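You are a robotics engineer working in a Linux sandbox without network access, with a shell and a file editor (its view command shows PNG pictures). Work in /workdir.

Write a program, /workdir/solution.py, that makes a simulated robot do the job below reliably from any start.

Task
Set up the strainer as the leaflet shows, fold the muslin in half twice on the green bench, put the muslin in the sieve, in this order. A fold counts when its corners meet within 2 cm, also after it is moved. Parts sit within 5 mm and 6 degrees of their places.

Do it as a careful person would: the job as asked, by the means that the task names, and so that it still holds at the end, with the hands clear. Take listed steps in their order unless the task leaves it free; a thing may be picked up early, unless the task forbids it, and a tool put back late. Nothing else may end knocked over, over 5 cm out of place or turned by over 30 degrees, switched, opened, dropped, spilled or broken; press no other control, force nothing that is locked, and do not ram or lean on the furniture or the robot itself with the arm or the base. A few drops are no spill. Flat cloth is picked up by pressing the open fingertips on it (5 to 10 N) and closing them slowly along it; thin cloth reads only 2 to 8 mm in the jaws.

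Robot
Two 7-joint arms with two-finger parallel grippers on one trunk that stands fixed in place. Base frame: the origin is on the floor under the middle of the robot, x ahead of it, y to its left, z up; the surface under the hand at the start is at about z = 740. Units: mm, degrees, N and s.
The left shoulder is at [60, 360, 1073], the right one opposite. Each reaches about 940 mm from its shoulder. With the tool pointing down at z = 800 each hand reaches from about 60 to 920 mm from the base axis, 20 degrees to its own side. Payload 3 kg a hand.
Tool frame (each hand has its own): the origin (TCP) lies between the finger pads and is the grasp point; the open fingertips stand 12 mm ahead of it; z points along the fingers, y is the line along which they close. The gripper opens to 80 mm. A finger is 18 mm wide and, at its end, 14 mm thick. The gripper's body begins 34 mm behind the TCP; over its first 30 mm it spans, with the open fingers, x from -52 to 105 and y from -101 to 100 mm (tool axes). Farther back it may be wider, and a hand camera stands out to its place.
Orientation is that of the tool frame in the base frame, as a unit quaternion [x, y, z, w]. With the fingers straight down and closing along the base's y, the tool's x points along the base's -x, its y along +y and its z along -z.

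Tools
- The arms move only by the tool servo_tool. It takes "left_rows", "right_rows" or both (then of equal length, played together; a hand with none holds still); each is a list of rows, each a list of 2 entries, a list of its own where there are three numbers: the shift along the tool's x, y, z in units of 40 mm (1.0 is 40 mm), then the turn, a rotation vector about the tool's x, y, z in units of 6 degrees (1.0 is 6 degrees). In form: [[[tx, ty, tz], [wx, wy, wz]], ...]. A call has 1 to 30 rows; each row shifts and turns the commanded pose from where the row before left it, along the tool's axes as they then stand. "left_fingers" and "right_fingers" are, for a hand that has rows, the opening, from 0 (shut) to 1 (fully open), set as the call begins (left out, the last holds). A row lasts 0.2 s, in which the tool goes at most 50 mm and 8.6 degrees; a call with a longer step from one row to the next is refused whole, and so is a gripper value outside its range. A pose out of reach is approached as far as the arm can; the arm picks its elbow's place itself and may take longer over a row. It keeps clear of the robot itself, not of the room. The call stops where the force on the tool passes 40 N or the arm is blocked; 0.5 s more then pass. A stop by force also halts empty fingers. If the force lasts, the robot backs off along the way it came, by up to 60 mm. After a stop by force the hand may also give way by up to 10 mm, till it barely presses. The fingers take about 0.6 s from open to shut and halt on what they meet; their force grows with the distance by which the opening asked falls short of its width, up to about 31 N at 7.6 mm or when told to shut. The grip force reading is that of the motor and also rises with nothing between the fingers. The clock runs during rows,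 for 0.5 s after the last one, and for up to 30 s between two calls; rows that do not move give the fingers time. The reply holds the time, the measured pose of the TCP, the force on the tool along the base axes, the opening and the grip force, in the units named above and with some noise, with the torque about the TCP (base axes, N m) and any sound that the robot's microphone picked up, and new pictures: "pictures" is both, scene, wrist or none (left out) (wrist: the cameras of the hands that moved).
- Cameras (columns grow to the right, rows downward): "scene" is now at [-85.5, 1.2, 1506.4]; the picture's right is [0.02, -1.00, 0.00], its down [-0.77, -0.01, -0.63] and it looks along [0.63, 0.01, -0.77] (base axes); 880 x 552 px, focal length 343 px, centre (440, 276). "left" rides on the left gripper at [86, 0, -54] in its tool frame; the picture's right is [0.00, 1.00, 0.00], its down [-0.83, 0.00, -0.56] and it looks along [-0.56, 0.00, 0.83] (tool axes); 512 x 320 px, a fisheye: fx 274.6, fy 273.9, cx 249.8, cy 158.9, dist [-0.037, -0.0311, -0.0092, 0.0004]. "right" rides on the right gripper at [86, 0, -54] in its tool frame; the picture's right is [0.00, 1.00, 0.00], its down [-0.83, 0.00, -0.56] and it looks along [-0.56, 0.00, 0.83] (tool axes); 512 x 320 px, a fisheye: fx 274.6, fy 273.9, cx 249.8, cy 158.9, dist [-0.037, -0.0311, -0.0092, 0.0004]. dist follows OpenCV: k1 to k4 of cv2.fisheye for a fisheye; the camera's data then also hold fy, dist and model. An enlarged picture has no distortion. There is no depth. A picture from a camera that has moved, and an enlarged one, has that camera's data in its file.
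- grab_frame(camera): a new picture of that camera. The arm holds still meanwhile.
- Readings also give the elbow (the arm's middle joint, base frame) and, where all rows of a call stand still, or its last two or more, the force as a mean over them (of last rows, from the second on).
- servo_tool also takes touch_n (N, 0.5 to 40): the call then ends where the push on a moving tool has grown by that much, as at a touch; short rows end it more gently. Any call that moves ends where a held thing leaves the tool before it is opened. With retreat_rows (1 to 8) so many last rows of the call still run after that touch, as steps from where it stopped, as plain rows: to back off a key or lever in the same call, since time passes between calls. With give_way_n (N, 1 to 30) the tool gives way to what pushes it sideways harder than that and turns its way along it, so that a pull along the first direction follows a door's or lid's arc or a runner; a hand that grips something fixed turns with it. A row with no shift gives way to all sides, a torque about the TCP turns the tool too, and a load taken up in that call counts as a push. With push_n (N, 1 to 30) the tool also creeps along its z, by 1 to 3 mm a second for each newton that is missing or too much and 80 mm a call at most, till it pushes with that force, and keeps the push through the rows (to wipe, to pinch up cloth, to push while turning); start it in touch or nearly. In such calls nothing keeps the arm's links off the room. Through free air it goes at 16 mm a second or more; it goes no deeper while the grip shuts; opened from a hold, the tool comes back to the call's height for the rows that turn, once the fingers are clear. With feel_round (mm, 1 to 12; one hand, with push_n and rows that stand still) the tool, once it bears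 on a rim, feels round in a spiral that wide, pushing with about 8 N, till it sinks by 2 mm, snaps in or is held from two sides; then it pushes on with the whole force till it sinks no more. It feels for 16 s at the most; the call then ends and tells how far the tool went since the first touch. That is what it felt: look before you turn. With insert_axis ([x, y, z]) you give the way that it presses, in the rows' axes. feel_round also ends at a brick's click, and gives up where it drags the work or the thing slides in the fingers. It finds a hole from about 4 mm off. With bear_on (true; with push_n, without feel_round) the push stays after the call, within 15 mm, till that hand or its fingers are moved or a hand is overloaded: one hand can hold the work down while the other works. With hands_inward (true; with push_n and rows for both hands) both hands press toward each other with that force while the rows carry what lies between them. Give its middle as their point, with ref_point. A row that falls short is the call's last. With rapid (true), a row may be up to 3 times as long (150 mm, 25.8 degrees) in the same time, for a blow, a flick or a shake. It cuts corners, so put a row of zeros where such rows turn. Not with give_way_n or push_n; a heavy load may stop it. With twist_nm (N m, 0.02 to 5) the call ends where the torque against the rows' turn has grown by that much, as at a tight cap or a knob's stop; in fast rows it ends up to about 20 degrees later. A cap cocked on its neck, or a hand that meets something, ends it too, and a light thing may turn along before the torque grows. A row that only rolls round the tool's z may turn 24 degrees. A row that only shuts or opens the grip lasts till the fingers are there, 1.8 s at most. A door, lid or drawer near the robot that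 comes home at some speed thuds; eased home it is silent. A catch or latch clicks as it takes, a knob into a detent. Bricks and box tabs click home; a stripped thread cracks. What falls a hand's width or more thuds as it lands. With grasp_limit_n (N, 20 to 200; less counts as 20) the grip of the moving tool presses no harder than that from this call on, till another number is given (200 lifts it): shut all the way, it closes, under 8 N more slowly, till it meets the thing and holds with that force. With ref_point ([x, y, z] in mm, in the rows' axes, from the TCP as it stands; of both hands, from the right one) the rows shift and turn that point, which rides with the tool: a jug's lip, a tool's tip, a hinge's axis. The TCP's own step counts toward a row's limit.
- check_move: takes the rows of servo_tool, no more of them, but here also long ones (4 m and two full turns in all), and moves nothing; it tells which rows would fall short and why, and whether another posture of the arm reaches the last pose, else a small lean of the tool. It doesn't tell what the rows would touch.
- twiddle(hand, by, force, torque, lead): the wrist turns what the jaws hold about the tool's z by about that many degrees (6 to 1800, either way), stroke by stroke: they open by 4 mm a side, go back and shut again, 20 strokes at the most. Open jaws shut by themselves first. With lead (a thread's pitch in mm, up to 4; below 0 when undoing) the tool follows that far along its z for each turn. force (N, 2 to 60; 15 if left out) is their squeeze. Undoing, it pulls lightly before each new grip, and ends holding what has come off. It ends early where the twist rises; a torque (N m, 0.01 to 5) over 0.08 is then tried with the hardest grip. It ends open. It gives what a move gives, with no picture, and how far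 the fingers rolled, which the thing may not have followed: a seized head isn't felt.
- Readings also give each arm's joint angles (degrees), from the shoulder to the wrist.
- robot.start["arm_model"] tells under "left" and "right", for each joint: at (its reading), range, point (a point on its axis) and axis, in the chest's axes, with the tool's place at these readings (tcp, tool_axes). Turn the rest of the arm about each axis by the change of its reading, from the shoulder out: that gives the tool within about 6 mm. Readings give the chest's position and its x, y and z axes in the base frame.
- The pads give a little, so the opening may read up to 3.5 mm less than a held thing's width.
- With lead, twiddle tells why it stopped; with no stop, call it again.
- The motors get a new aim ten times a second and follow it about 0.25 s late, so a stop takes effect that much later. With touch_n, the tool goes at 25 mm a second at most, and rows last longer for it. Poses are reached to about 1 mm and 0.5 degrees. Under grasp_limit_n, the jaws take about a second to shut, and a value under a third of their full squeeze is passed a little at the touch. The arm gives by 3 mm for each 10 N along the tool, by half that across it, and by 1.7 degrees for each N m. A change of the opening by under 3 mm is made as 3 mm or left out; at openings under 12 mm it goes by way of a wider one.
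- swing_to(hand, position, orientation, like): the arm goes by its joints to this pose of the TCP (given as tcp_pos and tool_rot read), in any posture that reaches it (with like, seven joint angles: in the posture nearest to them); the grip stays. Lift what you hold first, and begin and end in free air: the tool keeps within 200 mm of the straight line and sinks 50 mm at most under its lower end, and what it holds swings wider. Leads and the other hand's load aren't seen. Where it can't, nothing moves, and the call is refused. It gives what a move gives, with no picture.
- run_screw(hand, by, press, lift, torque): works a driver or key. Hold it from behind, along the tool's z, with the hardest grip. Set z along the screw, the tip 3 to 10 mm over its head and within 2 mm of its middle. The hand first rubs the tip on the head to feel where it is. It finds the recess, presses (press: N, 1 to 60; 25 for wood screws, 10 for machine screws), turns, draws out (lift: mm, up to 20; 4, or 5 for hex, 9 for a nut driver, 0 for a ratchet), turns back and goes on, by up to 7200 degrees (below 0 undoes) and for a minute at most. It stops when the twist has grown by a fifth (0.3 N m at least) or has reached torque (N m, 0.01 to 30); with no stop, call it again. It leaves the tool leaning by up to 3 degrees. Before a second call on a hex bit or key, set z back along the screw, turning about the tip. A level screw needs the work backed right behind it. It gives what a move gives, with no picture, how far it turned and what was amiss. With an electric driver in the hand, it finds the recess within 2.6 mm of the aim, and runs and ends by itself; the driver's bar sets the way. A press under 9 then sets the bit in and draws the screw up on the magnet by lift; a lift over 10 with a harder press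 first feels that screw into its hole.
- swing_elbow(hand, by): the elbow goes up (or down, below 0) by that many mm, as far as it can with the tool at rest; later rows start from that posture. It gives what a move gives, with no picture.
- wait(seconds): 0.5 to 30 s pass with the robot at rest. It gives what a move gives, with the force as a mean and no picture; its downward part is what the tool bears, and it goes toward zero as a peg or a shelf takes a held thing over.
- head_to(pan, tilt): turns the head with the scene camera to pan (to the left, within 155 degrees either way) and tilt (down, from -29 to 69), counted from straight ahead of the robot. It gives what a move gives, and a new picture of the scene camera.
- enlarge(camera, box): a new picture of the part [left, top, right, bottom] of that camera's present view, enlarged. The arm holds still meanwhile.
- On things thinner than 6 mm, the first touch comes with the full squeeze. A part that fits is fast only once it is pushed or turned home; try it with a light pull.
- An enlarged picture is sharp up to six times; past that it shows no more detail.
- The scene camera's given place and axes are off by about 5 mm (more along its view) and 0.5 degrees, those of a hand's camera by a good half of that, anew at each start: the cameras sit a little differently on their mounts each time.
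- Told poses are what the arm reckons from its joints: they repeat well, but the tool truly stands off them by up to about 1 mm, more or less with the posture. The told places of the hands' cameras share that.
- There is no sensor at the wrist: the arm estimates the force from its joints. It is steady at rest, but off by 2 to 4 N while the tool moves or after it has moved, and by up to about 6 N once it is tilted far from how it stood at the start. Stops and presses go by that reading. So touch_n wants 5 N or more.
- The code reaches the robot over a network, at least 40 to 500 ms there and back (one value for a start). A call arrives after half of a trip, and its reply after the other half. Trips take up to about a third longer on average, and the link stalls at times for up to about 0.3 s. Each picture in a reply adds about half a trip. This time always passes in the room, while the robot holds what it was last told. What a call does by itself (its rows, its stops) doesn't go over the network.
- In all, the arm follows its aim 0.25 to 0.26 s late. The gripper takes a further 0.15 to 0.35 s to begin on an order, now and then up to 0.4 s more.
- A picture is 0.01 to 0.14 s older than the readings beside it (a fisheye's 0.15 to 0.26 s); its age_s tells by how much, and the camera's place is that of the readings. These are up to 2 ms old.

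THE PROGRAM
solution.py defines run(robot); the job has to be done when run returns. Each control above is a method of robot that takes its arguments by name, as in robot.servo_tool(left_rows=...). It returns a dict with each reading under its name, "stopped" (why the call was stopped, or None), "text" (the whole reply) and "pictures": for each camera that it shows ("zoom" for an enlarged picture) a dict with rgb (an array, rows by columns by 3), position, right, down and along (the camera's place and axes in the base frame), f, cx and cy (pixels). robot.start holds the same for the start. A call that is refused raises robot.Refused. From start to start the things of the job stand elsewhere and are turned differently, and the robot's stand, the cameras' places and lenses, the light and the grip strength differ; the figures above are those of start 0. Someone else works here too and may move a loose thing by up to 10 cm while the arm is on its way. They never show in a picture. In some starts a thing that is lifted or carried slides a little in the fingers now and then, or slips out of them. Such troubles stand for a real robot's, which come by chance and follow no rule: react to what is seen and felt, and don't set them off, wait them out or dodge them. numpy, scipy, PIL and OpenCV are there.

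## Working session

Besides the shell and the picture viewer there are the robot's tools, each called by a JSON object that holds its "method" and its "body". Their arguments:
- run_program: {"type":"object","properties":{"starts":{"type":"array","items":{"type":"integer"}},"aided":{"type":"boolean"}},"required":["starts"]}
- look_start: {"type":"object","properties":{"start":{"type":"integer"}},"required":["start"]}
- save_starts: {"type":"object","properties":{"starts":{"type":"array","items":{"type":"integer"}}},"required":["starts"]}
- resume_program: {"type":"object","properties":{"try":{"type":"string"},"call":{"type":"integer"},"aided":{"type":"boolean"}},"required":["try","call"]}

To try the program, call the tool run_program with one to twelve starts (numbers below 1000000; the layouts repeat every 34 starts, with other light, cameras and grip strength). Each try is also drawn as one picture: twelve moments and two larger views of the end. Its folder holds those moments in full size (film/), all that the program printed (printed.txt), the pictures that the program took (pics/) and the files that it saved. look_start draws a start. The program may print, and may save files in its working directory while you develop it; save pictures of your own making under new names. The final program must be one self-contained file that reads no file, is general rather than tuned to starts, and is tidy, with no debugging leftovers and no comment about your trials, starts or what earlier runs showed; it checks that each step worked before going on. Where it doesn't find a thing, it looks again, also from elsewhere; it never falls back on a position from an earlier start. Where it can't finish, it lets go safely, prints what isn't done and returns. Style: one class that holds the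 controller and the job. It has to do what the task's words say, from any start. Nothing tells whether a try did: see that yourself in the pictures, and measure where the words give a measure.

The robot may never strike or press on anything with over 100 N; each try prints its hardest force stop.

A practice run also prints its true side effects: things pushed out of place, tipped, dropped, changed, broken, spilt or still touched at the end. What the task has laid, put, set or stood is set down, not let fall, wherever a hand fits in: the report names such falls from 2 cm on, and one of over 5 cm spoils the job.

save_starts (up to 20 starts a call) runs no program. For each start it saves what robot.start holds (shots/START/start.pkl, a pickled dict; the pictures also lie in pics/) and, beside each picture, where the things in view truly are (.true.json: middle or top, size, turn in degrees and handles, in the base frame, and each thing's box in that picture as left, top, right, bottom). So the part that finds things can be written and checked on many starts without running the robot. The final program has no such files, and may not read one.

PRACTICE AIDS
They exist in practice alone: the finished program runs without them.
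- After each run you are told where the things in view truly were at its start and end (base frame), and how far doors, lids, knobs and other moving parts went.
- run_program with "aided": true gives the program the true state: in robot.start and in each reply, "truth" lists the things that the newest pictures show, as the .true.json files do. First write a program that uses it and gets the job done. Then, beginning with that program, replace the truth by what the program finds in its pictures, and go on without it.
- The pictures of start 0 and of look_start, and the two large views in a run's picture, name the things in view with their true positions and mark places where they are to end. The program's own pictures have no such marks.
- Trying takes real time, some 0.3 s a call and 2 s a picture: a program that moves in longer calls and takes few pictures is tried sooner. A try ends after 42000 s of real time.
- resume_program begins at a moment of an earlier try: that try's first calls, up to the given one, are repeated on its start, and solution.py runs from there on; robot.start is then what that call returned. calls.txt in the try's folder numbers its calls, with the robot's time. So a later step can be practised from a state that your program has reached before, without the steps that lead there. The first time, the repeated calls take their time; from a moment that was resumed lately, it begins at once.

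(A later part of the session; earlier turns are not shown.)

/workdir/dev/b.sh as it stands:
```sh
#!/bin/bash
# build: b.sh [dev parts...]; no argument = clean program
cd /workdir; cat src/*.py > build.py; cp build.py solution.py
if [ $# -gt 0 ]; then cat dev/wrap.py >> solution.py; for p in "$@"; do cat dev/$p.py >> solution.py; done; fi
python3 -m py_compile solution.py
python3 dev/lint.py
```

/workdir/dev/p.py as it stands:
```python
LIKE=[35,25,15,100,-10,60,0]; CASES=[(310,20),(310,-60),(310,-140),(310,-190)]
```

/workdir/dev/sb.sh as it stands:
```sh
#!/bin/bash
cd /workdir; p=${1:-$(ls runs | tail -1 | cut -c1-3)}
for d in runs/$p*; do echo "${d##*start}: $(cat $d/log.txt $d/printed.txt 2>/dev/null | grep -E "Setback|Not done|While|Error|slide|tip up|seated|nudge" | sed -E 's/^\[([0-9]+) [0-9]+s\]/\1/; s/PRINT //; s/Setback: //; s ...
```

```bash
cd /workdir && dev/sb.sh 144; echo; cat runs/144_start6120/log.txt | cut -c1-200 | head -70; echo; cat runs/144_start6146/log.txt | cut -c1-200 | tail -24
```

```text
6120: 111 DROP;171   NOT seated [7.4 0.6 4.1] [ 0.  -2.5  0.1] m0.93;217   seated [ 0.1 -0.5  0.1] [-0.1  0.  -0. ] m0.97;285 pinch;
6142: 120   seated [-0.2 -0.1  0. ] [-0.2  0.   0. ] m0.98;
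6143: 76 DROP;108 tip up;172   NOT seated [ 0.3 -2.3  0. ] [0. 0. 0.] m0.98;174 nudge right [ 2.  -1.3 -0. ];188   seated [0.1 0.2 0.1] [ 0.2 -0.  -0. ] m0.85;
6144: 66 the bearer is not where it was seen;136   seated [1.2 0.8 0.1] [0.3 0.  0. ] m0.97;177 pinch;218 pinch;
6145: 152   seated [1.  0.2 0.1] [-0.3  0.  -0. ] m0.97;
6146: 116   seated [0.8 0.2 0.1] [-0.2  0.   0. ] m0.95;157 pinch;
6147: 117 the sieve is not where it was seen;170   seated [0.1 0.5 0.1] [ 0.1  0.  -0. ] m0.97;
6148: 24 DROP;42 DROP;62 DROP;180   seated [ 0.2 -1.1 -0. ] [-0.2 -0.  -0. ] m0.98;
6149: 26 DROP;95 DROP;146   seated [-0.3 -0.9  0. ] [-0. -0. -0.] m0.96;
6150: 140   seated [1.2 1.3 0.1] [-0.1  0.  -0. ] m0.97;
6151: 50 DROP;93 DROP;179   seated [1.4 1.1 0.1] [ 0.2 -0.  -0. ] m0.96;
6152: 120   seated [ 0.2 -0.6  0.1] [-0.1  0.   0. ] m0.96;

[12 20s] mounts {'scene': [-1.15, 5.67, 7.41, -0.11, -0.21, 0.66], 'left': [1.32, -2.59, 7.42, 0.05, 0.13, -0.05], 'right': [1.79, 3.71, -4.0, -0.03, -0.02, 0.24]} [ 553.4 -412.8  740. ] [18.2  0.   0
[14 27s] survey [ 553 -413  740]0.99 [610 241 740]0.98 [400 216 759]0.95 [350 -51 759]0.95 [ 362 -492  759]0.90
[15 27s] take r bearer 362 -492 759 g -62 12 
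[31 53s]   rub 2.0 [-0.  -0.4  6.3] [ 0.1  1.3 -0.4]
[43 72s] survey [ 553 -412  740]0.98 [610 241 740]0.97 [400 216 759]0.95 [350 -51 759]0.95 [ 576 -484  814]0.90
[44 72s] take r bearer 350 -51 759 g -62 0 
[60 96s]   rub 2.0 [ 0.1 -0.5  7.5] [ 0.3  1.2 -0.1]
[71 112s] survey [ 552 -412  740]0.96 [610 241 740]0.97 [400 216 759]0.95 [ 552 -412  814]0.95 [ 576 -483  814]0.90
[72 112s] take r bearer 400 216 759 g -62 0 
[88 139s]   rub 2.0 [ 0.4  0.5 10. ] [ 0.  -0.4  0.4]
[100 158s] survey [ 552 -412  740]0.97 [610 241 740]0.98 [ 529 -340  814]0.95 [ 552 -412  814]0.95 [ 575 -483  814]0.90
[101 158s] take r sieve 610 241 740 g 0 0 
[111 174s] STOP stopped in row 7 (right hand): the held thing left the tool; the commanded pose is now the measured one
[111 176s] PRINT Setback: stopped in row 7 (right hand): the held thing left the tool; the commanded pose is now the measured one
[114 183s] hunt [552.  70. 796.]
[120 198s]   found [573.3 115.3 740. ] [-24.6   0.   -0. ] m0.93 [ 574.6 -483.2  814. ] [17.9 -0.   0. ] m0.90
[120 198s] survey [ 552 -412  740]0.97 [573 115 740]0.93 [ 529 -340  814]0.95 [ 552 -412  814]0.95 [ 575 -483  814]0.90
[124 198s] take l sieve 573 115 740 g 0 0 
[155 243s]   held [1.6 0.5 0.7] [ 0.1 -3.7  0.1]
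[160 250s]   held [1.  0.4 0.8] [ 0.2 -3.9 -0.1]
[171 271s]   NOT seated [7.4 0.6 4.1] [ 0.  -2.5  0.1] m0.93
[173 273s] survey [ 552 -412  740]0.96 [ 545 -415  827]0.91 [ 528 -341  814]0.95 [ 552 -412  814]0.95 [ 575 -484  814]0.90
[174 273s] take r sieve 545 -415 827 g 0 0 [550. 154.]
[192 304s] survey [ 552 -412  740]0.96 [550 154 740]0.97 [ 528 -341  814]0.95 [ 552 -412  814]0.95 [ 575 -484  814]0.90
[193 304s] take r sieve 550 154 740 g 0 0 
[217 342s]   seated [ 0.1 -0.5  0.1] [-0.1  0.  -0. ] m0.97
[218 342s] survey [ 551 -412  740]0.95 [ 551 -412  823]0.97 [ 528 -341  814]0.95 [ 551 -412  814]0.95 [ 575 -484  814]0.90
[222 354s] front 309.9 300.0
[224 360s] survey [ 551 -412  740]0.95 [ 551 -412  823]0.97 [ 528 -341  814]0.95 [ 551 -412  814]0.95 [ 575 -484  814]0.90
[225 360s] cloth [[412,-2],[463,-247],[682,-210],[688,-58]] a0.50 m72 s32 
[235 384s] survey [ 551 -412  740]0.95 [ 551 -412  823]0.97 [ 528 -341  814]0.95 [ 551 -412  814]0.95 [ 575 -484  814]0.90
[236 384s] cloth [[352,199],[332,-110],[645,-143],[646,128]] a0.89 m42 s17 
[248 408s] survey [ 551 -412  740]0.96 [ 551 -412  823]0.97 [ 528 -341  814]0.95 [ 551 -412  814]0.95 [ 575 -484  814]0.90
[249 408s] cloth [[366,190],[366,-118],[674,-102],[672,202]] a0.89 m16 s17 
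[262 432s] survey [ 551 -412  740]0.95 [ 551 -412  823]0.97 [ 528 -341  814]0.95 [ 551 -412  814]0.95 [ 575 -484  814]0.90
[263 432s] cloth [[358,198],[360,-114],[669,-128],[675,180]] a0.92 m14 s10 
[275 454s] survey [ 551 -412  740]0.96 [ 551 -412  823]0.97 [ 528 -341  814]0.95 [ 551 -412  814]0.95 [ 575 -484  814]0.90
[276 454s] cloth [[354,192],[364,-120],[677,-108],[668,204]] a0.93 m8 s10 
[285 476s]   jaws [5.1, 2.2]
[285 476s] PRINT Setback: the muslin is not in the jaws as it should be
[290 487s] survey [ 551 -412  740]0.95 [ 551 -412  823]0.97 [ 528 -341  814]0.95 [ 551 -412  814]0.95 [ 575 -484  814]0.90
[291 487s] cloth [[349,171],[364,-116],[676,-110],[664,198]] a0.90 m19 s21 
[304 513s] survey [ 551 -412  740]0.96 [ 551 -412  823]0.97 [ 528 -341  814]0.95 [ 551 -412  814]0.95 [ 575 -484  814]0.90
[305 513s] cloth [[358,198],[358,-114],[670,-128],[676,180]] a0.93 m12 s12 
[317 536s] survey [ 551 -412  740]0.95 [ 551 -412  823]0.97 [ 528 -341  814]0.95 [ 551 -412  814]0.95 [ 575 -484  814]0.90
[318 536s] cloth [[353,190],[364,-120],[677,-108],[665,206]] a0.93 m9 s11 
[327 559s]   jaws [2.4, 2.4]
[335 586s] survey [ 551 -412  740]0.95 [ 551 -412  823]0.97 [ 528 -341  814]0.95 [ 551 -412  814]0.95 [ 575 -484  814]0.90
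[336 586s] cloth [[304,113],[286,-42],[603,-48],[618,113]] a0.48 m12 s6 
[350 620s]   jaws [2.6]
[355 634s] survey [ 551 -412  740]0.95 [ 551 -412  823]0.97 [ 528 -341  814]0.95 [ 551 -412  814]0.95 [ 575 -484  814]0.90
[356 634s] cloth [[490,118],[462,-38],[613,-51],[644,106]] a0.24 m10 s10 
[370 668s]   push 4.3 0.5 1.1 1.1 1.1 1.2 1.0
[373 675s] survey [ 551 -412  740]0.96 [ 551 -412  823]0.97 [ 528 -341  814]0.95 [ 551 -412  814]0.95 [ 575 -484  814]0.90
[374 675s] cloth [[280,20],[286,-132],[448,-138],[444,24]] a0.26 m6 s7 
[374 675s]   overhang 28
[388 705s]   jaws [3.2]
[391 713s]   jaws [3.2]
[400 739s] inspect 8
[403 749s] survey [ 551 -412  740]0.96 [ 551 -412  823]0.97 [ 528 -341  814]0.95 [ 551 -412  814]0.95 [ 575 -484  814]0.90
[403 749s] PRINT The job is done.
[404 749s] END

[147 249s] survey [ 731 -454  740]0.97 [ 731 -454  823]0.95 [ 731 -454  814]0.95 [ 806 -449  814]0.94 [ 656 -460  814]0.96
[148 249s] cloth [[429,190],[435,-122],[750,-115],[746,198]] a0.94 m7 s10 
[157 270s]   jaws [2.1, 3.1]
[157 270s] PRINT Setback: the muslin is not in the jaws as it should be
[162 281s] survey [ 731 -454  740]0.97 [ 731 -454  823]0.95 [ 731 -454  814]0.95 [ 806 -449  814]0.94 [ 656 -460  814]0.96
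[163 281s] cloth [[422,168],[436,-120],[750,-115],[740,192]] a0.91 m18 s19 
[175 306s] survey [ 731 -454  740]0.98 [ 731 -454  823]0.95 [ 731 -454  814]0.95 [ 806 -449  814]0.94 [ 656 -460  814]0.96
[176 306s] cloth [[432,198],[428,-114],[746,-128],[748,187]] a0.95 m9 s10 
[185 325s]   jaws [2.1, 2.1]
[193 349s] survey [ 731 -454  740]0.97 [ 731 -454  823]0.95 [ 731 -454  814]0.95 [ 806 -449  814]0.94 [ 656 -460  814]0.96
[194 349s] cloth [[406,108],[392,-44],[706,-44],[720,113]] a0.49 m13 s15 
[208 382s]   jaws [2.1]
[213 396s] survey [ 731 -454  740]0.96 [ 731 -454  823]0.95 [ 731 -454  814]0.95 [ 806 -449  814]0.94 [ 656 -460  814]0.96
[214 396s] cloth [[572,105],[576,-48],[722,-36],[711,116]] a0.23 m13 s11 
[224 429s]   push 4.0 0.2 0.8 0.8 0.5
[227 436s] survey [ 731 -454  740]0.96 [ 731 -454  823]0.95 [ 731 -454  814]0.95 [ 806 -449  814]0.94 [ 656 -460  814]0.96
[228 436s] cloth [[406,2],[382,-146],[537,-162],[568,-18]] a0.26 m11 s12 
[228 436s]   overhang 28
[242 467s]   jaws [3.1]
[245 475s]   jaws [3.1]
[254 497s] inspect 11
[257 502s] survey [ 731 -454  740]0.97 [ 731 -454  823]0.95 [ 731 -454  814]0.95 [ 806 -449  814]0.94 [ 656 -460  814]0.96
[257 502s] PRINT The job is done.
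[258 502s] END
```

View /workdir/runs/144_start6120/film.png

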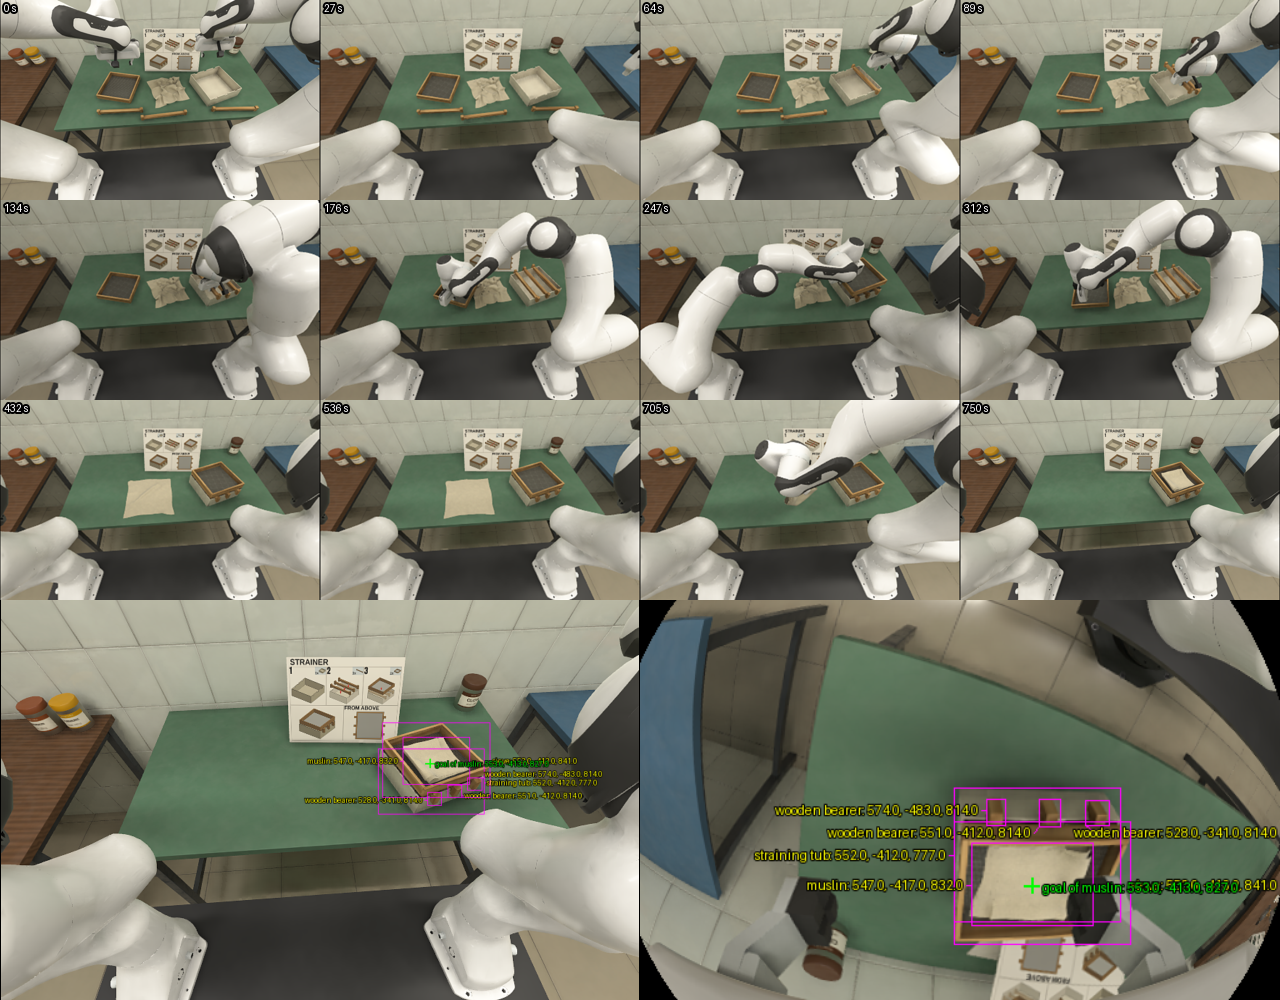

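```bash
cd /workdir && dev/b.sh && python3 dev/lint.py solution.py u; cp -r src dev/src_bak9; md5sum solution.py; wc solution.py; grep -n "open(\|pickle\|truth\|import " solution.py; awk 'length>110' solution.py | wc -l; tail -5 solution.py
```

```text
unused members []
unused globals ['run']
unused locals fit {'mount'}
4cd235df4eacf7b91279643199d2a4e1  solution.py
 1821 10955 92669 solution.py
5:from contextlib import suppress
6:from functools import partial
7:from itertools import chain, cycle, islice, product
9:import cv2
10:import numpy as np
11:from scipy import ndimage
12:from scipy.spatial.transform import Rotation
1
        print("Not done: " + "; ".join(stage[0] for stage in stages) if stages else "The job is done.")


def run(robot):
    StrainerJob(robot).run()
```

{"method": "run_program", "body": {"starts": [7140,7141,7142,7143,7144,7145,7146,7147,7148,7149,7150,7151]}}

```text
start 7140: the program ran to its end; ended at 587 s after 320 calls; force stops 0; side effects: none; picture: runs/145_start7140/film.png
truly, at the start (base frame, mm): straining tub middle [554.0, -413.0, 777.0], turned 18.0 degrees; wooden bearer middle [400.0, 216.0, 759.0], turned -91.0 degrees; wooden bearer middle [351.0, -52.0, 759.0], turned -86.0 degrees; wooden bearer middle [363.0, -492.0, 759.0], turned 87.0 degrees; sieve middle [610.0, 241.0, 758.0], turned -105.0 degrees; muslin middle [567.0, -97.0, 750.0], its own corners [[417.0, -2.0, 741.0], [474.0, -237.0, 741.0], [684.0, -193.0, 741.0], [659.0, 52.0, 741.0]], 57% lying open; green bench top [670.0, -100.0, 740.0], turned -90.0 degrees; sieve top [610.0, 241.0, 744.0], turned -105.0 degrees; leaflet middle [851.0, -154.0, 873.0], turned -95.0 degrees
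truly, at the end (base frame, mm): straining tub middle [551.0, -410.0, 777.0], turned 17.0 degrees; wooden bearer middle [529.0, -339.0, 814.0], turned -163.0 degrees; wooden bearer middle [551.0, -410.0, 814.0], turned -163.0 degrees; wooden bearer middle [573.0, -481.0, 814.0], turned 17.0 degrees; sieve middle [552.0, -412.0, 841.0], turned -163.0 degrees; muslin middle [552.0, -431.0, 832.0], its own corners [[493.0, -511.0, 831.0], [493.0, -513.0, 830.0], [490.0, -514.0, 829.0], [490.0, -512.0, 828.0]], 27% lying open; green bench top [670.0, -100.0, 740.0], turned -90.0 degrees; sieve top [552.0, -412.0, 827.0], turned 17.0 degrees
Setback: stopped in row 15 (right hand): the held thing left the tool; the commanded pose is now the measured one
The job is done.

start 7141: the program ran to its end; ended at 415 s after 221 calls; force stops 0; side effects: none; picture: runs/145_start7141/film.png
truly, at the start (base frame, mm): straining tub middle [766.0, -485.0, 777.0], turned -72.0 degrees; wooden bearer middle [467.0, 253.0, 759.0], turned -91.0 degrees; wooden bearer middle [476.0, -67.0, 759.0], turned -88.0 degrees; wooden bearer middle [516.0, -384.0, 759.0], turned -90.0 degrees; sieve middle [691.0, 249.0, 758.0], turned 43.0 degrees; muslin middle [678.0, -108.0, 740.0], its own corners [[482.0, 24.0, 741.0], [545.0, -293.0, 741.0], [863.0, -237.0, 741.0], [800.0, 80.0, 741.0]], 100% lying open; green bench top [770.0, -100.0, 740.0], turned -90.0 degrees; sieve top [691.0, 249.0, 744.0], turned 43.0 degrees
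truly, at the end (base frame, mm): straining tub middle [765.0, -485.0, 777.0], turned -72.0 degrees; wooden bearer middle [766.0, -486.0, 814.0], turned 108.0 degrees; wooden bearer middle [694.0, -509.0, 814.0], turned 108.0 degrees; wooden bearer middle [836.0, -461.0, 814.0], turned 108.0 degrees; sieve middle [765.0, -485.0, 841.0], turned 18.0 degrees; muslin middle [769.0, -471.0, 831.0], its own corners [[826.0, -379.0, 829.0], [823.0, -380.0, 828.0], [821.0, -379.0, 828.0], [824.0, -387.0, 828.0]], 28% lying open; green bench top [770.0, -100.0, 740.0], turned -90.0 degrees; sieve top [765.0, -485.0, 827.0], turned -72.0 degrees
The job is done.

start 7142: the program ran to its end; ended at 481 s after 241 calls; force stops 0; side effects: none; picture: runs/145_start7142/film.png
truly, at the start (base frame, mm): straining tub middle [615.0, -385.0, 777.0], turned -19.0 degrees; wooden bearer middle [444.0, 285.0, 759.0], turned 95.0 degrees; wooden bearer middle [385.0, -25.0, 759.0], turned -93.0 degrees; wooden bearer middle [391.0, -322.0, 759.0], turned -92.0 degrees; sieve middle [636.0, 266.0, 758.0], turned -85.0 degrees; muslin middle [579.0, -69.0, 740.0], its own corners [[400.0, 84.0, 741.0], [427.0, -238.0, 741.0], [750.0, -217.0, 741.0], [722.0, 105.0, 741.0]], 100% lying open; green bench top [670.0, -50.0, 740.0], turned -90.0 degrees; sieve top [636.0, 266.0, 744.0], turned -85.0 degrees; leaflet middle [887.0, -76.0, 873.0], turned -91.0 degrees
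truly, at the end (base frame, mm): straining tub middle [615.0, -385.0, 777.0], turned -19.0 degrees; wooden bearer middle [591.0, -456.0, 814.0], turned -19.0 degrees; wooden bearer middle [616.0, -385.0, 814.0], turned 161.0 degrees; wooden bearer middle [639.0, -313.0, 814.0], turned 161.0 degrees; sieve middle [617.0, -386.0, 841.0], turned -19.0 degrees; muslin middle [629.0, -394.0, 831.0], its own corners [[663.0, -495.0, 830.0], [663.0, -493.0, 829.0], [655.0, -492.0, 829.0], [652.0, -487.0, 828.0]], 28% lying open; green bench top [670.0, -50.0, 740.0], turned -90.0 degrees; sieve top [617.0, -386.0, 827.0], turned -19.0 degrees
The job is done.

start 7143: the program ran to its end; ended at 516 s after 301 calls; force stops 0; side effects: none; picture: runs/145_start7143/film.png
truly, at the start (base frame, mm): straining tub middle [687.0, -312.0, 777.0], turned 0.0 degrees; wooden bearer middle [439.0, 432.0, 759.0], turned 92.0 degrees; wooden bearer middle [394.0, 100.0, 759.0], turned -91.0 degrees; wooden bearer middle [468.0, -277.0, 759.0], turned -117.0 degrees; sieve middle [609.0, 371.0, 758.0], turned 2.0 degrees; muslin middle [617.0, 53.0, 750.0], its own corners [[467.0, 148.0, 741.0], [524.0, -87.0, 741.0], [734.0, -44.0, 741.0], [709.0, 202.0, 741.0]], 57% lying open; green bench top [720.0, 50.0, 740.0], turned -90.0 degrees; sieve top [609.0, 371.0, 744.0], turned 2.0 degrees
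truly, at the end (base frame, mm): straining tub middle [686.0, -311.0, 777.0], turned 1.0 degrees; wooden bearer middle [685.0, -236.0, 814.0], turned -179.0 degrees; wooden bearer middle [686.0, -311.0, 814.0], turned -179.0 degrees; wooden bearer middle [687.0, -386.0, 814.0], turned -179.0 degrees; sieve middle [687.0, -311.0, 841.0], turned 1.0 degrees; muslin middle [695.0, -305.0, 831.0], its own corners [[760.0, -386.0, 833.0], [765.0, -381.0, 830.0], [767.0, -384.0, 829.0], [766.0, -383.0, 828.0]], 27% lying open; green bench top [720.0, 50.0, 740.0], turned -90.0 degrees; sieve top [687.0, -311.0, 827.0], turned 1.0 degrees
Setback: the sieve is not where it was seen
Setback: stopped in row 7 (left hand): the held thing left the tool; the commanded pose is now the measured one
The job is done.

start 7144: the program ran to its end; ended at 1961 s after 868 calls; force stops 0; side effects: strain bar on the floor; picture: runs/145_start7144/film.png
truly, at the start (base frame, mm): straining tub middle [641.0, -323.0, 777.0], turned -108.0 degrees; wooden bearer middle [436.0, 335.0, 759.0], turned -83.0 degrees; wooden bearer middle [413.0, 22.0, 759.0], turned -98.0 degrees; wooden bearer middle [433.0, -307.0, 759.0], turned 92.0 degrees; sieve middle [644.0, 362.0, 758.0], turned 53.0 degrees; muslin middle [664.0, 8.0, 740.0], its own corners [[470.0, 142.0, 741.0], [529.0, -175.0, 741.0], [847.0, -123.0, 741.0], [788.0, 195.0, 741.0]], 100% lying open; green bench top [720.0, 0.0, 740.0], turned -90.0 degrees; sieve top [644.0, 362.0, 744.0], turned 53.0 degrees
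truly, at the end (base frame, mm): straining tub middle [641.0, -323.0, 777.0], turned -108.0 degrees; wooden bearer middle [436.0, 335.0, 759.0], turned -83.0 degrees; wooden bearer middle [413.0, 22.0, 759.0], turned -98.0 degrees; wooden bearer middle [-466.0, 34.0, 9.0], turned -41.0 degrees; sieve middle [644.0, 362.0, 758.0], turned 53.0 degrees; muslin middle [664.0, 8.0, 740.0], its own corners [[470.0, 142.0, 741.0], [529.0, -175.0, 741.0], [847.0, -123.0, 741.0], [788.0, 195.0, 741.0]], 100% lying open; green bench top [720.0, 0.0, 740.0], turned -90.0 degrees; sieve top [644.0, 362.0, 744.0], turned 53.0 degrees
Setback: stopped in row 9 (right hand): the held thing left the tool; the commanded pose is now the measured one
Setback: a bearer is nowhere to be seen
Setback: a bearer is nowhere to be seen
Setback: a bearer is nowhere to be seen
Setback: a bearer is nowhere to be seen
Setback: a bearer is nowhere to be seen
Setback: a bearer is nowhere to be seen
Setback: a bearer is nowhere to be seen
Setback: a bearer is nowhere to be seen
Setback: a bearer is nowhere to be seen
Setback: a bearer is nowhere to be seen
Setback: a bearer is nowhere to be seen
Setback: a bearer is nowhere to be seen
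Setback: a bearer is nowhere to be seen
Setback: a bearer is nowhere to be seen
Setback: a bearer is nowhere to be seen
Setback: a bearer is nowhere to be seen
Setback: a bearer is nowhere to be seen
Setback: a bearer is nowhere to be seen
Setback: a bearer is nowhere to be seen
Setback: a bearer is nowhere to be seen
Setback: a bearer is nowhere to be seen
Setback: a bearer is nowhere to be seen
Setback: a bearer is nowhere to be seen
Setback: a bearer is nowhere to be seen
Setback: a bearer is nowhere to be seen
Setback: a bearer is nowhere to be seen
Setback: a bearer is nowhere to be seen
Setback: a bearer is nowhere to be seen
Setback: a bearer is nowhere to be seen
Not done: set up the strainer; find the bench's edge; fold the muslin twice and put it in the sieve; see the muslin lie folded in the sieve

start 7145: the program ran to its end; ended at 503 s after 271 calls; force stops 0; side effects: none; picture: runs/145_start7145/film.png
truly, at the start (base frame, mm): straining tub middle [643.0, -455.0, 777.0], turned -106.0 degrees; wooden bearer middle [400.0, 319.0, 759.0], turned 88.0 degrees; wooden bearer middle [382.0, -30.0, 759.0], turned -93.0 degrees; wooden bearer middle [427.0, -324.0, 759.0], turned -79.0 degrees; sieve middle [583.0, 252.0, 758.0], turned 167.0 degrees; muslin middle [567.0, -47.0, 750.0], its own corners [[417.0, 48.0, 741.0], [474.0, -187.0, 741.0], [684.0, -143.0, 741.0], [659.0, 102.0, 741.0]], 57% lying open; green bench top [670.0, -50.0, 740.0], turned -90.0 degrees; sieve top [583.0, 252.0, 744.0], turned 167.0 degrees; leaflet middle [904.0, -44.0, 873.0], turned -90.0 degrees
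truly, at the end (base frame, mm): straining tub middle [644.0, -455.0, 777.0], turned -106.0 degrees; wooden bearer middle [572.0, -435.0, 814.0], turned 73.0 degrees; wooden bearer middle [644.0, -455.0, 814.0], turned -106.0 degrees; wooden bearer middle [715.0, -477.0, 814.0], turned 74.0 degrees; sieve middle [645.0, -456.0, 841.0], turned 164.0 degrees; muslin middle [661.0, -470.0, 831.0], its own corners [[694.0, -567.0, 830.0], [704.0, -564.0, 829.0], [701.0, -565.0, 828.0], [700.0, -566.0, 828.0]], 27% lying open; green bench top [670.0, -50.0, 740.0], turned -90.0 degrees; sieve top [645.0, -456.0, 827.0], turned -106.0 degrees
Setback: stopped in row 12 (right hand): the held thing left the tool; the commanded pose is now the measured one
The job is done.

start 7146: the program ran to its end; ended at 442 s after 239 calls; force stops 0; side effects: none; picture: runs/145_start7146/film.png
truly, at the start (base frame, mm): straining tub middle [636.0, -352.0, 777.0], turned 82.0 degrees; wooden bearer middle [385.0, 365.0, 759.0], turned 94.0 degrees; wooden bearer middle [385.0, -21.0, 759.0], turned -96.0 degrees; wooden bearer middle [432.0, -399.0, 759.0], turned 93.0 degrees; sieve middle [568.0, 367.0, 758.0], turned -92.0 degrees; muslin middle [550.0, 25.0, 740.0], its own corners [[362.0, 165.0, 741.0], [409.0, -151.0, 741.0], [729.0, -111.0, 741.0], [678.0, 208.0, 741.0]], 100% lying open; green bench top [670.0, 0.0, 740.0], turned -90.0 degrees; sieve top [568.0, 367.0, 744.0], turned -92.0 degrees; leaflet middle [873.0, 77.0, 873.0], turned -80.0 degrees
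truly, at the end (base frame, mm): straining tub middle [637.0, -352.0, 777.0], turned 82.0 degrees; wooden bearer middle [637.0, -352.0, 814.0], turned 82.0 degrees; wooden bearer middle [563.0, -342.0, 814.0], turned -99.0 degrees; wooden bearer middle [710.0, -364.0, 814.0], turned 82.0 degrees; sieve middle [638.0, -353.0, 841.0], turned 171.0 degrees; muslin middle [649.0, -362.0, 831.0], its own corners [[697.0, -450.0, 831.0], [696.0, -448.0, 830.0], [705.0, -452.0, 829.0], [703.0, -451.0, 828.0]], 28% lying open; green bench top [670.0, 0.0, 740.0], turned -90.0 degrees; sieve top [638.0, -353.0, 827.0], turned 81.0 degrees
The job is done.

start 7147: the program ran to its end; ended at 593 s after 287 calls; force stops 0; side effects: none; picture: runs/145_start7147/film.png
truly, at the start (base frame, mm): straining tub middle [584.0, -418.0, 777.0], turned 122.0 degrees; wooden bearer middle [442.0, 334.0, 759.0], turned -94.0 degrees; wooden bearer middle [443.0, -79.0, 759.0], turned -87.0 degrees; wooden bearer middle [623.0, -195.0, 759.0], turned 0.0 degrees; sieve middle [603.0, 350.0, 758.0], turned -90.0 degrees; muslin middle [617.0, 3.0, 750.0], its own corners [[467.0, 98.0, 741.0], [524.0, -136.0, 741.0], [734.0, -93.0, 741.0], [709.0, 152.0, 741.0]], 57% lying open; green bench top [720.0, 0.0, 740.0], turned -90.0 degrees; sieve top [603.0, 350.0, 744.0], turned -90.0 degrees
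truly, at the end (base frame, mm): straining tub middle [584.0, -418.0, 777.0], turned 122.0 degrees; wooden bearer middle [521.0, -458.0, 814.0], turned 123.0 degrees; wooden bearer middle [585.0, -418.0, 814.0], turned 122.0 degrees; wooden bearer middle [648.0, -378.0, 814.0], turned -58.0 degrees; sieve middle [584.0, -418.0, 841.0], turned -58.0 degrees; muslin middle [587.0, -434.0, 831.0], its own corners [[550.0, -533.0, 830.0], [556.0, -534.0, 829.0], [556.0, -534.0, 828.0], [555.0, -534.0, 828.0]], 28% lying open; green bench top [720.0, 0.0, 740.0], turned -90.0 degrees; sieve top [584.0, -418.0, 827.0], turned 122.0 degrees
Setback: the muslin is not in the jaws as it should be
The job is done.

start 7148: the program ran to its end; ended at 430 s after 253 calls; force stops 0; side effects: none; picture: runs/145_start7148/film.png
truly, at the start (base frame, mm): straining tub middle [562.0, -428.0, 777.0], turned 161.0 degrees; wooden bearer middle [338.0, 210.0, 759.0], turned -85.0 degrees; wooden bearer middle [321.0, -109.0, 759.0], turned -78.0 degrees; wooden bearer middle [312.0, -434.0, 759.0], turned -88.0 degrees; sieve middle [558.0, 233.0, 758.0], turned 116.0 degrees; muslin middle [573.0, -99.0, 740.0], its own corners [[391.0, 51.0, 741.0], [423.0, -270.0, 741.0], [745.0, -245.0, 741.0], [713.0, 77.0, 741.0]], 100% lying open; green bench top [620.0, -100.0, 740.0], turned -90.0 degrees; sieve top [558.0, 233.0, 744.0], turned 116.0 degrees
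truly, at the end (base frame, mm): straining tub middle [562.0, -427.0, 777.0], turned 161.0 degrees; wooden bearer middle [588.0, -356.0, 814.0], turned 161.0 degrees; wooden bearer middle [561.0, -427.0, 814.0], turned 161.0 degrees; wooden bearer middle [537.0, -498.0, 814.0], turned -19.0 degrees; sieve middle [563.0, -429.0, 841.0], turned -19.0 degrees; muslin middle [548.0, -438.0, 831.0], its own corners [[447.0, -475.0, 831.0], [451.0, -476.0, 829.0], [453.0, -472.0, 828.0], [455.0, -473.0, 828.0]], 27% lying open; green bench top [620.0, -100.0, 740.0], turned -90.0 degrees; sieve top [563.0, -429.0, 827.0], turned 161.0 degrees
The job is done.

start 7149: the program ran to its end; ended at 639 s after 328 calls; force stops 0; side effects: none; picture: runs/145_start7149/film.png
truly, at the start (base frame, mm): straining tub middle [756.0, -397.0, 777.0], turned 119.0 degrees; wooden bearer middle [452.0, 373.0, 759.0], turned -70.0 degrees; wooden bearer middle [436.0, -8.0, 759.0], turned -96.0 degrees; wooden bearer middle [499.0, -254.0, 759.0], turned -92.0 degrees; sieve middle [667.0, 384.0, 758.0], turned -167.0 degrees; muslin middle [635.0, -10.0, 740.0], its own corners [[459.0, 146.0, 741.0], [479.0, -173.0, 741.0], [802.0, -161.0, 741.0], [781.0, 162.0, 741.0]], 100% lying open; green bench top [720.0, 0.0, 740.0], turned -90.0 degrees; sieve top [667.0, 384.0, 744.0], turned -167.0 degrees
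truly, at the end (base frame, mm): straining tub middle [756.0, -396.0, 777.0], turned 120.0 degrees; wooden bearer middle [691.0, -433.0, 814.0], turned 120.0 degrees; wooden bearer middle [822.0, -359.0, 814.0], turned 119.0 degrees; wooden bearer middle [757.0, -397.0, 814.0], turned 119.0 degrees; sieve middle [755.0, -396.0, 841.0], turned -150.0 degrees; muslin middle [754.0, -381.0, 831.0], its own corners [[796.0, -287.0, 830.0], [793.0, -286.0, 829.0], [796.0, -285.0, 828.0], [798.0, -287.0, 828.0]], 27% lying open; green bench top [720.0, 0.0, 740.0], turned -90.0 degrees; sieve top [755.0, -396.0, 827.0], turned 120.0 degrees
Setback: the sieve is not where it was seen
Setback: the tub is not where it was seen
Setback: the muslin is not in the jaws as it should be
The job is done.

start 7150: the program ran to its end; ended at 519 s after 286 calls; force stops 0; side effects: none; picture: runs/145_start7150/film.png
truly, at the start (base frame, mm): straining tub middle [751.0, -448.0, 777.0], turned 117.0 degrees; wooden bearer middle [489.0, 422.0, 759.0], turned 81.0 degrees; wooden bearer middle [438.0, -4.0, 759.0], turned -91.0 degrees; wooden bearer middle [518.0, -384.0, 759.0], turned 81.0 degrees; sieve middle [687.0, 338.0, 758.0], turned 10.0 degrees; muslin middle [667.0, 3.0, 750.0], its own corners [[517.0, 98.0, 741.0], [574.0, -136.0, 741.0], [784.0, -93.0, 741.0], [759.0, 152.0, 741.0]], 57% lying open; green bench top [770.0, 0.0, 740.0], turned -90.0 degrees; sieve top [687.0, 338.0, 744.0], turned 10.0 degrees
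truly, at the end (base frame, mm): straining tub middle [751.0, -446.0, 777.0], turned 117.0 degrees; wooden bearer middle [685.0, -479.0, 814.0], turned -63.0 degrees; wooden bearer middle [751.0, -445.0, 814.0], turned 117.0 degrees; wooden bearer middle [818.0, -412.0, 814.0], turned 117.0 degrees; sieve middle [752.0, -446.0, 841.0], turned 27.0 degrees; muslin middle [748.0, -427.0, 831.0], its own corners [[791.0, -338.0, 833.0], [791.0, -336.0, 829.0], [792.0, -331.0, 828.0], [795.0, -335.0, 828.0]], 28% lying open; green bench top [770.0, 0.0, 740.0], turned -90.0 degrees; sieve top [752.0, -446.0, 827.0], turned 117.0 degrees
Setback: stopped in row 3 (right hand): the held thing left the tool; the commanded pose is now the measured one
The job is done.

start 7151: the program ran to its end; ended at 420 s after 230 calls; force stops 0; side effects: none; picture: runs/145_start7151/film.png
truly, at the start (base frame, mm): straining tub middle [671.0, -499.0, 777.0], turned 38.0 degrees; wooden bearer middle [419.0, 245.0, 759.0], turned -92.0 degrees; wooden bearer middle [439.0, -148.0, 759.0], turned -85.0 degrees; wooden bearer middle [391.0, -390.0, 759.0], turned -91.0 degrees; sieve middle [612.0, 247.0, 758.0], turned -8.0 degrees; muslin middle [617.0, -97.0, 750.0], its own corners [[467.0, -2.0, 741.0], [524.0, -236.0, 741.0], [734.0, -193.0, 741.0], [709.0, 52.0, 741.0]], 57% lying open; green bench top [720.0, -100.0, 740.0], turned -90.0 degrees; sieve top [612.0, 247.0, 744.0], turned -8.0 degrees
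truly, at the end (base frame, mm): straining tub middle [670.0, -498.0, 777.0], turned 39.0 degrees; wooden bearer middle [623.0, -440.0, 814.0], turned -141.0 degrees; wooden bearer middle [670.0, -498.0, 814.0], turned -141.0 degrees; wooden bearer middle [716.0, -557.0, 814.0], turned -141.0 degrees; sieve middle [671.0, -500.0, 841.0], turned -52.0 degrees; muslin middle [679.0, -516.0, 831.0], its own corners [[657.0, -611.0, 835.0], [659.0, -614.0, 830.0], [660.0, -618.0, 829.0], [654.0, -615.0, 828.0]], 27% lying open; green bench top [720.0, -100.0, 740.0], turned -90.0 degrees; sieve top [671.0, -500.0, 827.0], turned 38.0 degrees
The job is done.
```

```bash
cd /workdir && head -36 runs/145_start7144/calls.txt | cut -c1-260; ls runs/145_start7144 runs/145_start7144/pics | head -50; cat dev/calls.py dev/rd.py
```

```text
1 3.0 s servo_tool
2 3.1 s grab_frame
3 3.3 s enlarge
4 8.9 s servo_tool
5 9.1 s grab_frame
6 9.2 s grab_frame
7 13.3 s servo_tool
8 13.4 s grab_frame
9 13.5 s grab_frame
10 17.6 s servo_tool
11 17.7 s grab_frame
12 17.9 s grab_frame
13 24.0 s servo_tool
14 24.1 s enlarge
15 24.6 s check_move
16 29.2 s servo_tool
17 29.3 s grab_frame
18 31.4 s servo_tool
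19 31.5 s grab_frame
20 33.7 s servo_tool
21 35.5 s servo_tool
22 36.3 s servo_tool
23 38.1 s servo_tool
24 38.2 s grab_frame
25 39.3 s servo_tool
26 42.2 s servo_tool
27 43.8 s servo_tool
28 47.2 s servo_tool
29 47.3 s enlarge
30 51.9 s servo_tool
31 52.0 s grab_frame
32 56.0 s servo_tool
33 56.1 s grab_frame
34 60.2 s servo_tool
35 60.3 s grab_frame
36 67.2 s servo_tool
runs/145_start7144:
calls.txt
film
film.png
pics
printed.txt
solution.py

runs/145_start7144/pics:
000_left.json
000_left.png
000_right.json
000_right.png
000_scene.json
000_scene.png
002_scene.json
002_scene.png
003_zoom.json
003_zoom.png
006_left.json
006_left.png
007_right.json
007_right.png
009_left.json
009_left.png
010_right.json
010_right.png
013_left.json
013_left.png
014_right.json
014_right.png
017_zoom.json
017_zoom.png
021_right.json
021_right.png
023_right.json
023_right.png
029_right.json
029_right.png
035_zoom.json
035_zoom.png
038_right.json
038_right.png
041_right.json
041_right.png
043_right.json
043_right.png
047_right.json
047_right.png
050_right.json
"""calls.py cols width run:call,call ... : pictures by call number"""
import sys,pickle,glob,cv2,numpy as np
cols=int(sys.argv[1]); W=int(sys.argv[2]); H=int(W*.627); ims=[]
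for a in sys.argv[3:]:
    run,cs=a.split(':'); rec=pickle.load(open(sorted(glob.glob(f'/workdir/runs/*{run}'))[-1]+'/rec.pkl','rb'))
    for c in cs.split(','):
        lo,hi=(c.split('-')*2)[:2]
        for cam,p,r in rec:
            if int(lo)<=r['call']<=int(hi):
                im=np.ascontiguousarray(p['rgb'][...,::-1]); k=min(W/im.shape[1],H/im.shape[0]); im=cv2.resize(im,None,fx=k,fy=k,interpolation=cv2.INTER_AREA)
                o=np.zeros((H,W,3),np.uint8); o[:im.shape[0],:im.shape[1]]=im[:H,:W]; cv2.putText(o,f"{run[-3:]}:{r['call']} {cam}",(4,16),0,.5,(0,255,255),1); ims.append(o)
while len(ims)%cols: ims.append(ims[0]*0)
cv2.imwrite('/workdir/view/a.png',np.vstack([np.hstack(ims[i:i+cols]) for i in range(0,len(ims),cols)])); print(len(ims))
import pickle,sys,numpy as np
from scipy.spatial.transform import Rotation as R
run,h,a,b=sys.argv[1],sys.argv[2],int(sys.argv[3]),int(sys.argv[4])
for c,p,r in pickle.load(open(f'/workdir/runs/{run}/rec.pkl','rb')):
    if a<=r['call']<=b: print(c,r['call'],r[h+'_tcp_pos'],R.from_quat(r[h+'_tool_rot']).as_matrix()[:,[0,2]].T.round(2).tolist(),r[h+'_ft_force'],r[h+'_opening'],r[h+'_joint angles'])
print(*[l.strip().replace('servo_tool','') for l in open(f'/workdir/runs/{run}/calls.txt').readlines()[a-1:b]],sep=' | ')
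```

View /workdir/runs/145_start7144/film.png

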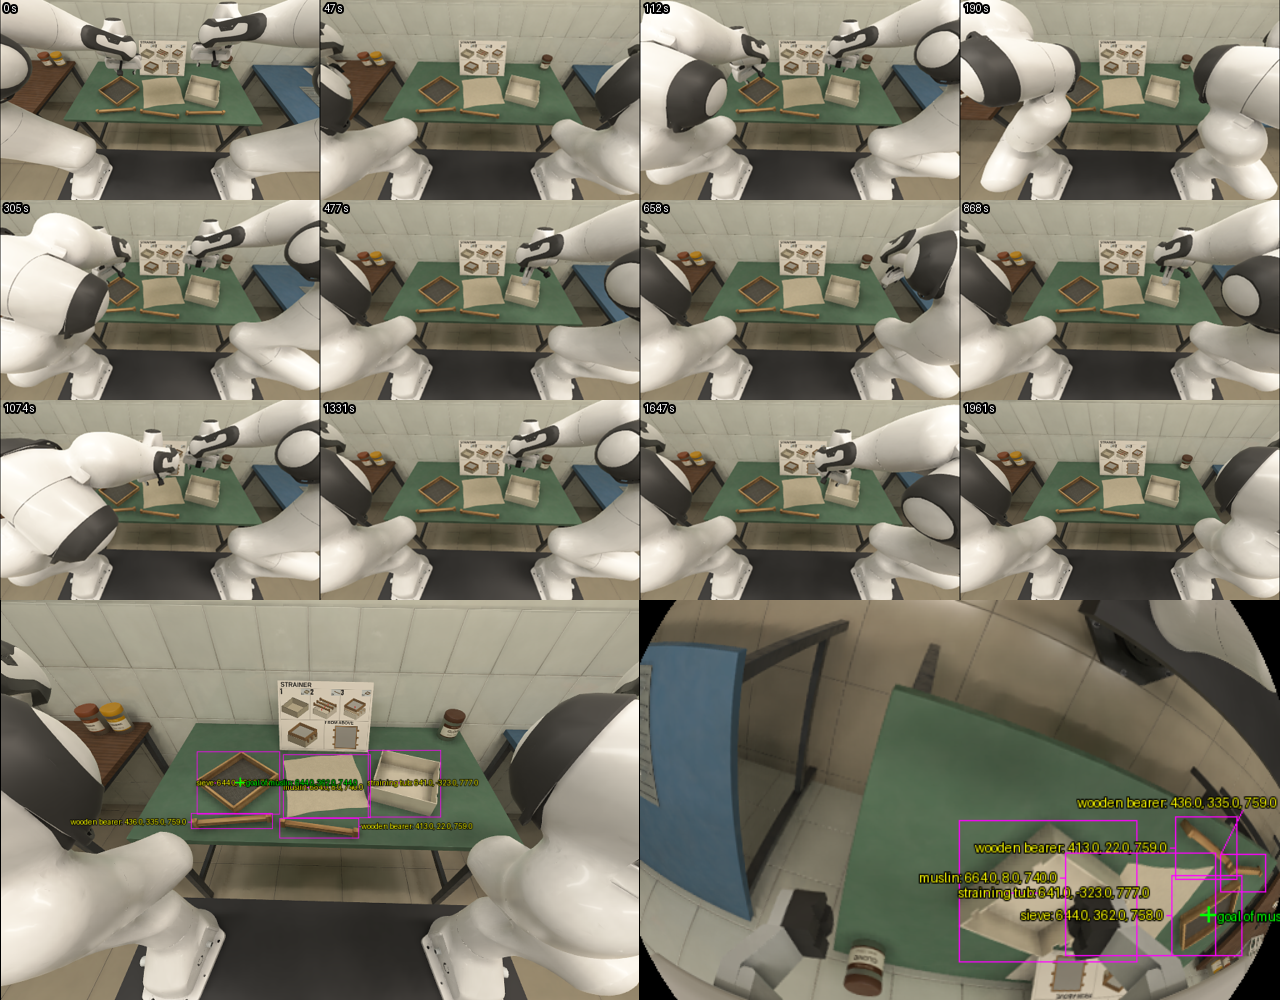

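```bash
cd /workdir && cp solution.py dev/final_v1.py && cat dev/nop.py && dev/b.sh nop
```

```text
def run(robot):
    print(robot.start['text'][:1500])
    robot.grab_frame(camera='right')
```

{"method": "resume_program", "body": {"try": "145_start7144", "call": 26, "aided": true}}

```text
start 7144: the program ran to its end; ended at 42 s after 1 calls; force stops 0; side effects: strain bar on the floor; picture: runs/146_start7144/film.png
truly, at the start (base frame, mm): straining tub middle [641.0, -323.0, 777.0], turned -108.0 degrees; wooden bearer middle [436.0, 335.0, 759.0], turned -83.0 degrees; wooden bearer middle [413.0, 22.0, 759.0], turned -98.0 degrees; wooden bearer middle [433.0, -307.0, 759.0], turned 92.0 degrees; sieve middle [644.0, 362.0, 758.0], turned 53.0 degrees; muslin middle [664.0, 8.0, 740.0], its own corners [[470.0, 142.0, 741.0], [529.0, -175.0, 741.0], [847.0, -123.0, 741.0], [788.0, 195.0, 741.0]], 100% lying open; green bench top [720.0, 0.0, 740.0], turned -90.0 degrees; sieve top [644.0, 362.0, 744.0], turned 53.0 degrees
truly, at the end (base frame, mm): straining tub middle [641.0, -323.0, 777.0], turned -108.0 degrees; wooden bearer middle [436.0, 335.0, 759.0], turned -83.0 degrees; wooden bearer middle [413.0, 22.0, 759.0], turned -98.0 degrees; wooden bearer middle [155.0, -333.0, 534.0], turned -167.0 degrees; sieve middle [644.0, 362.0, 758.0], turned 53.0 degrees; muslin middle [664.0, 8.0, 740.0], its own corners [[470.0, 142.0, 741.0], [529.0, -175.0, 741.0], [847.0, -123.0, 741.0], [788.0, 195.0, 741.0]], 100% lying open; green bench top [720.0, 0.0, 740.0], turned -90.0 degrees; sieve top [644.0, 362.0, 744.0], turned 53.0 degrees
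time_s: 42.2
left_tcp_pos: [300.7, 640.4, 1120.7]
left_tool_rot: [0.174, 0.985, 0.001, 0.0]
left_ft_force: [0.7, -0.3, 1.4]
left_ft_torque: [0.04, 0.35, 0.05]
left_opening: 80.2
left_grip_force: 0.0
left_joint angles: [-40.6, -34.2, -7.5, 143.8, -4.5, 70.1, -65.3]
left_elbow: [-31.0, 297.0, 1380.1]
right_tcp_pos: [498.8, -288.1, 882.4]
right_tool_rot: [0.381, 0.917, 0.106, 0.041]
right_ft_force: [-0.8, -0.3, 1.4]
right_ft_torque: [0.0, -0.04, -0.08]
right_opening: 0.0
right_grip_force: 28.1
right_joint angles: [-54.2, 2.8, 63.8, 154.0, 20.0, 15.3, 35.6]
right_elbow: [150.2, -358.9, 1387.0]
right joints allow a turn about the tool's z of: [80.0, -310.0]
chest position: [0.1, -0.3, 1073.0]
chest axes: [[1.0, 0.0, -0.0002], [0.0, 1.0, 0.0003], [0.0002, -0.0003, 1.0]]
head pan, tilt: [1.7, 50.0]
stopped in row 9 (right hand): the held thing left the tool; the commanded pose is now the measured one
```

{"method": "resume_program", "body": {"try": "145_start7144", "call": 25, "aided": true}}

```text
start 7144: the program ran to its end; ended at 39 s after 1 calls; force stops 0; side effects: strain bar is still touched; picture: runs/147_start7144/film.png
truly, at the start (base frame, mm): straining tub middle [641.0, -323.0, 777.0], turned -108.0 degrees; wooden bearer middle [436.0, 335.0, 759.0], turned -83.0 degrees; wooden bearer middle [413.0, 22.0, 759.0], turned -98.0 degrees; wooden bearer middle [433.0, -307.0, 759.0], turned 92.0 degrees; sieve middle [644.0, 362.0, 758.0], turned 53.0 degrees; muslin middle [664.0, 8.0, 740.0], its own corners [[470.0, 142.0, 741.0], [529.0, -175.0, 741.0], [847.0, -123.0, 741.0], [788.0, 195.0, 741.0]], 100% lying open; green bench top [720.0, 0.0, 740.0], turned -90.0 degrees; sieve top [644.0, 362.0, 744.0], turned 53.0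 degrees
truly, at the end (base frame, mm): straining tub middle [641.0, -323.0, 777.0], turned -108.0 degrees; wooden bearer middle [436.0, 335.0, 759.0], turned -83.0 degrees; wooden bearer middle [413.0, 22.0, 759.0], turned -98.0 degrees; wooden bearer middle [432.0, -307.0, 786.0], turned 92.0 degrees; sieve middle [644.0, 362.0, 758.0], turned 53.0 degrees; muslin middle [664.0, 8.0, 740.0], its own corners [[470.0, 142.0, 741.0], [529.0, -175.0, 741.0], [847.0, -123.0, 741.0], [788.0, 195.0, 741.0]], 100% lying open; green bench top [720.0, 0.0, 740.0], turned -90.0 degrees; sieve top [644.0, 362.0, 744.0], turned 53.0 degrees
time_s: 39.3
left_tcp_pos: [300.7, 640.7, 1120.5]
left_tool_rot: [0.174, 0.985, 0.001, 0.0]
left_ft_force: [-0.6, -0.7, 1.2]
left_ft_torque: [0.22, 0.05, -0.09]
left_opening: 80.2
left_grip_force: 0.0
left_joint angles: [-40.6, -34.2, -7.5, 143.8, -4.5, 70.1, -65.3]
left_elbow: [-30.0, 297.0, 1380.1]
right_tcp_pos: [428.4, -245.4, 789.3]
right_tool_rot: [0.683, 0.714, 0.112, 0.106]
right_ft_force: [-0.2, -0.5, -0.2]
right_ft_torque: [-0.12, 0.11, 0.08]
right_opening: 17.5
right_grip_force: 38.1
right_joint angles: [-135.4, -19.8, 154.2, 164.5, -8.4, -19.6, 117.4]
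right_elbow: [211.2, -260.9, 1345.0]
right joints allow a turn about the tool's z of: [10.0, -360.0]
chest position: [0.0, -0.1, 1073.0]
chest axes: [[1.0, 0.0, -0.0001], [0.0, 1.0, 0.0], [0.0001, 0.0, 1.0]]
head pan, tilt: [1.7, 50.0]
```

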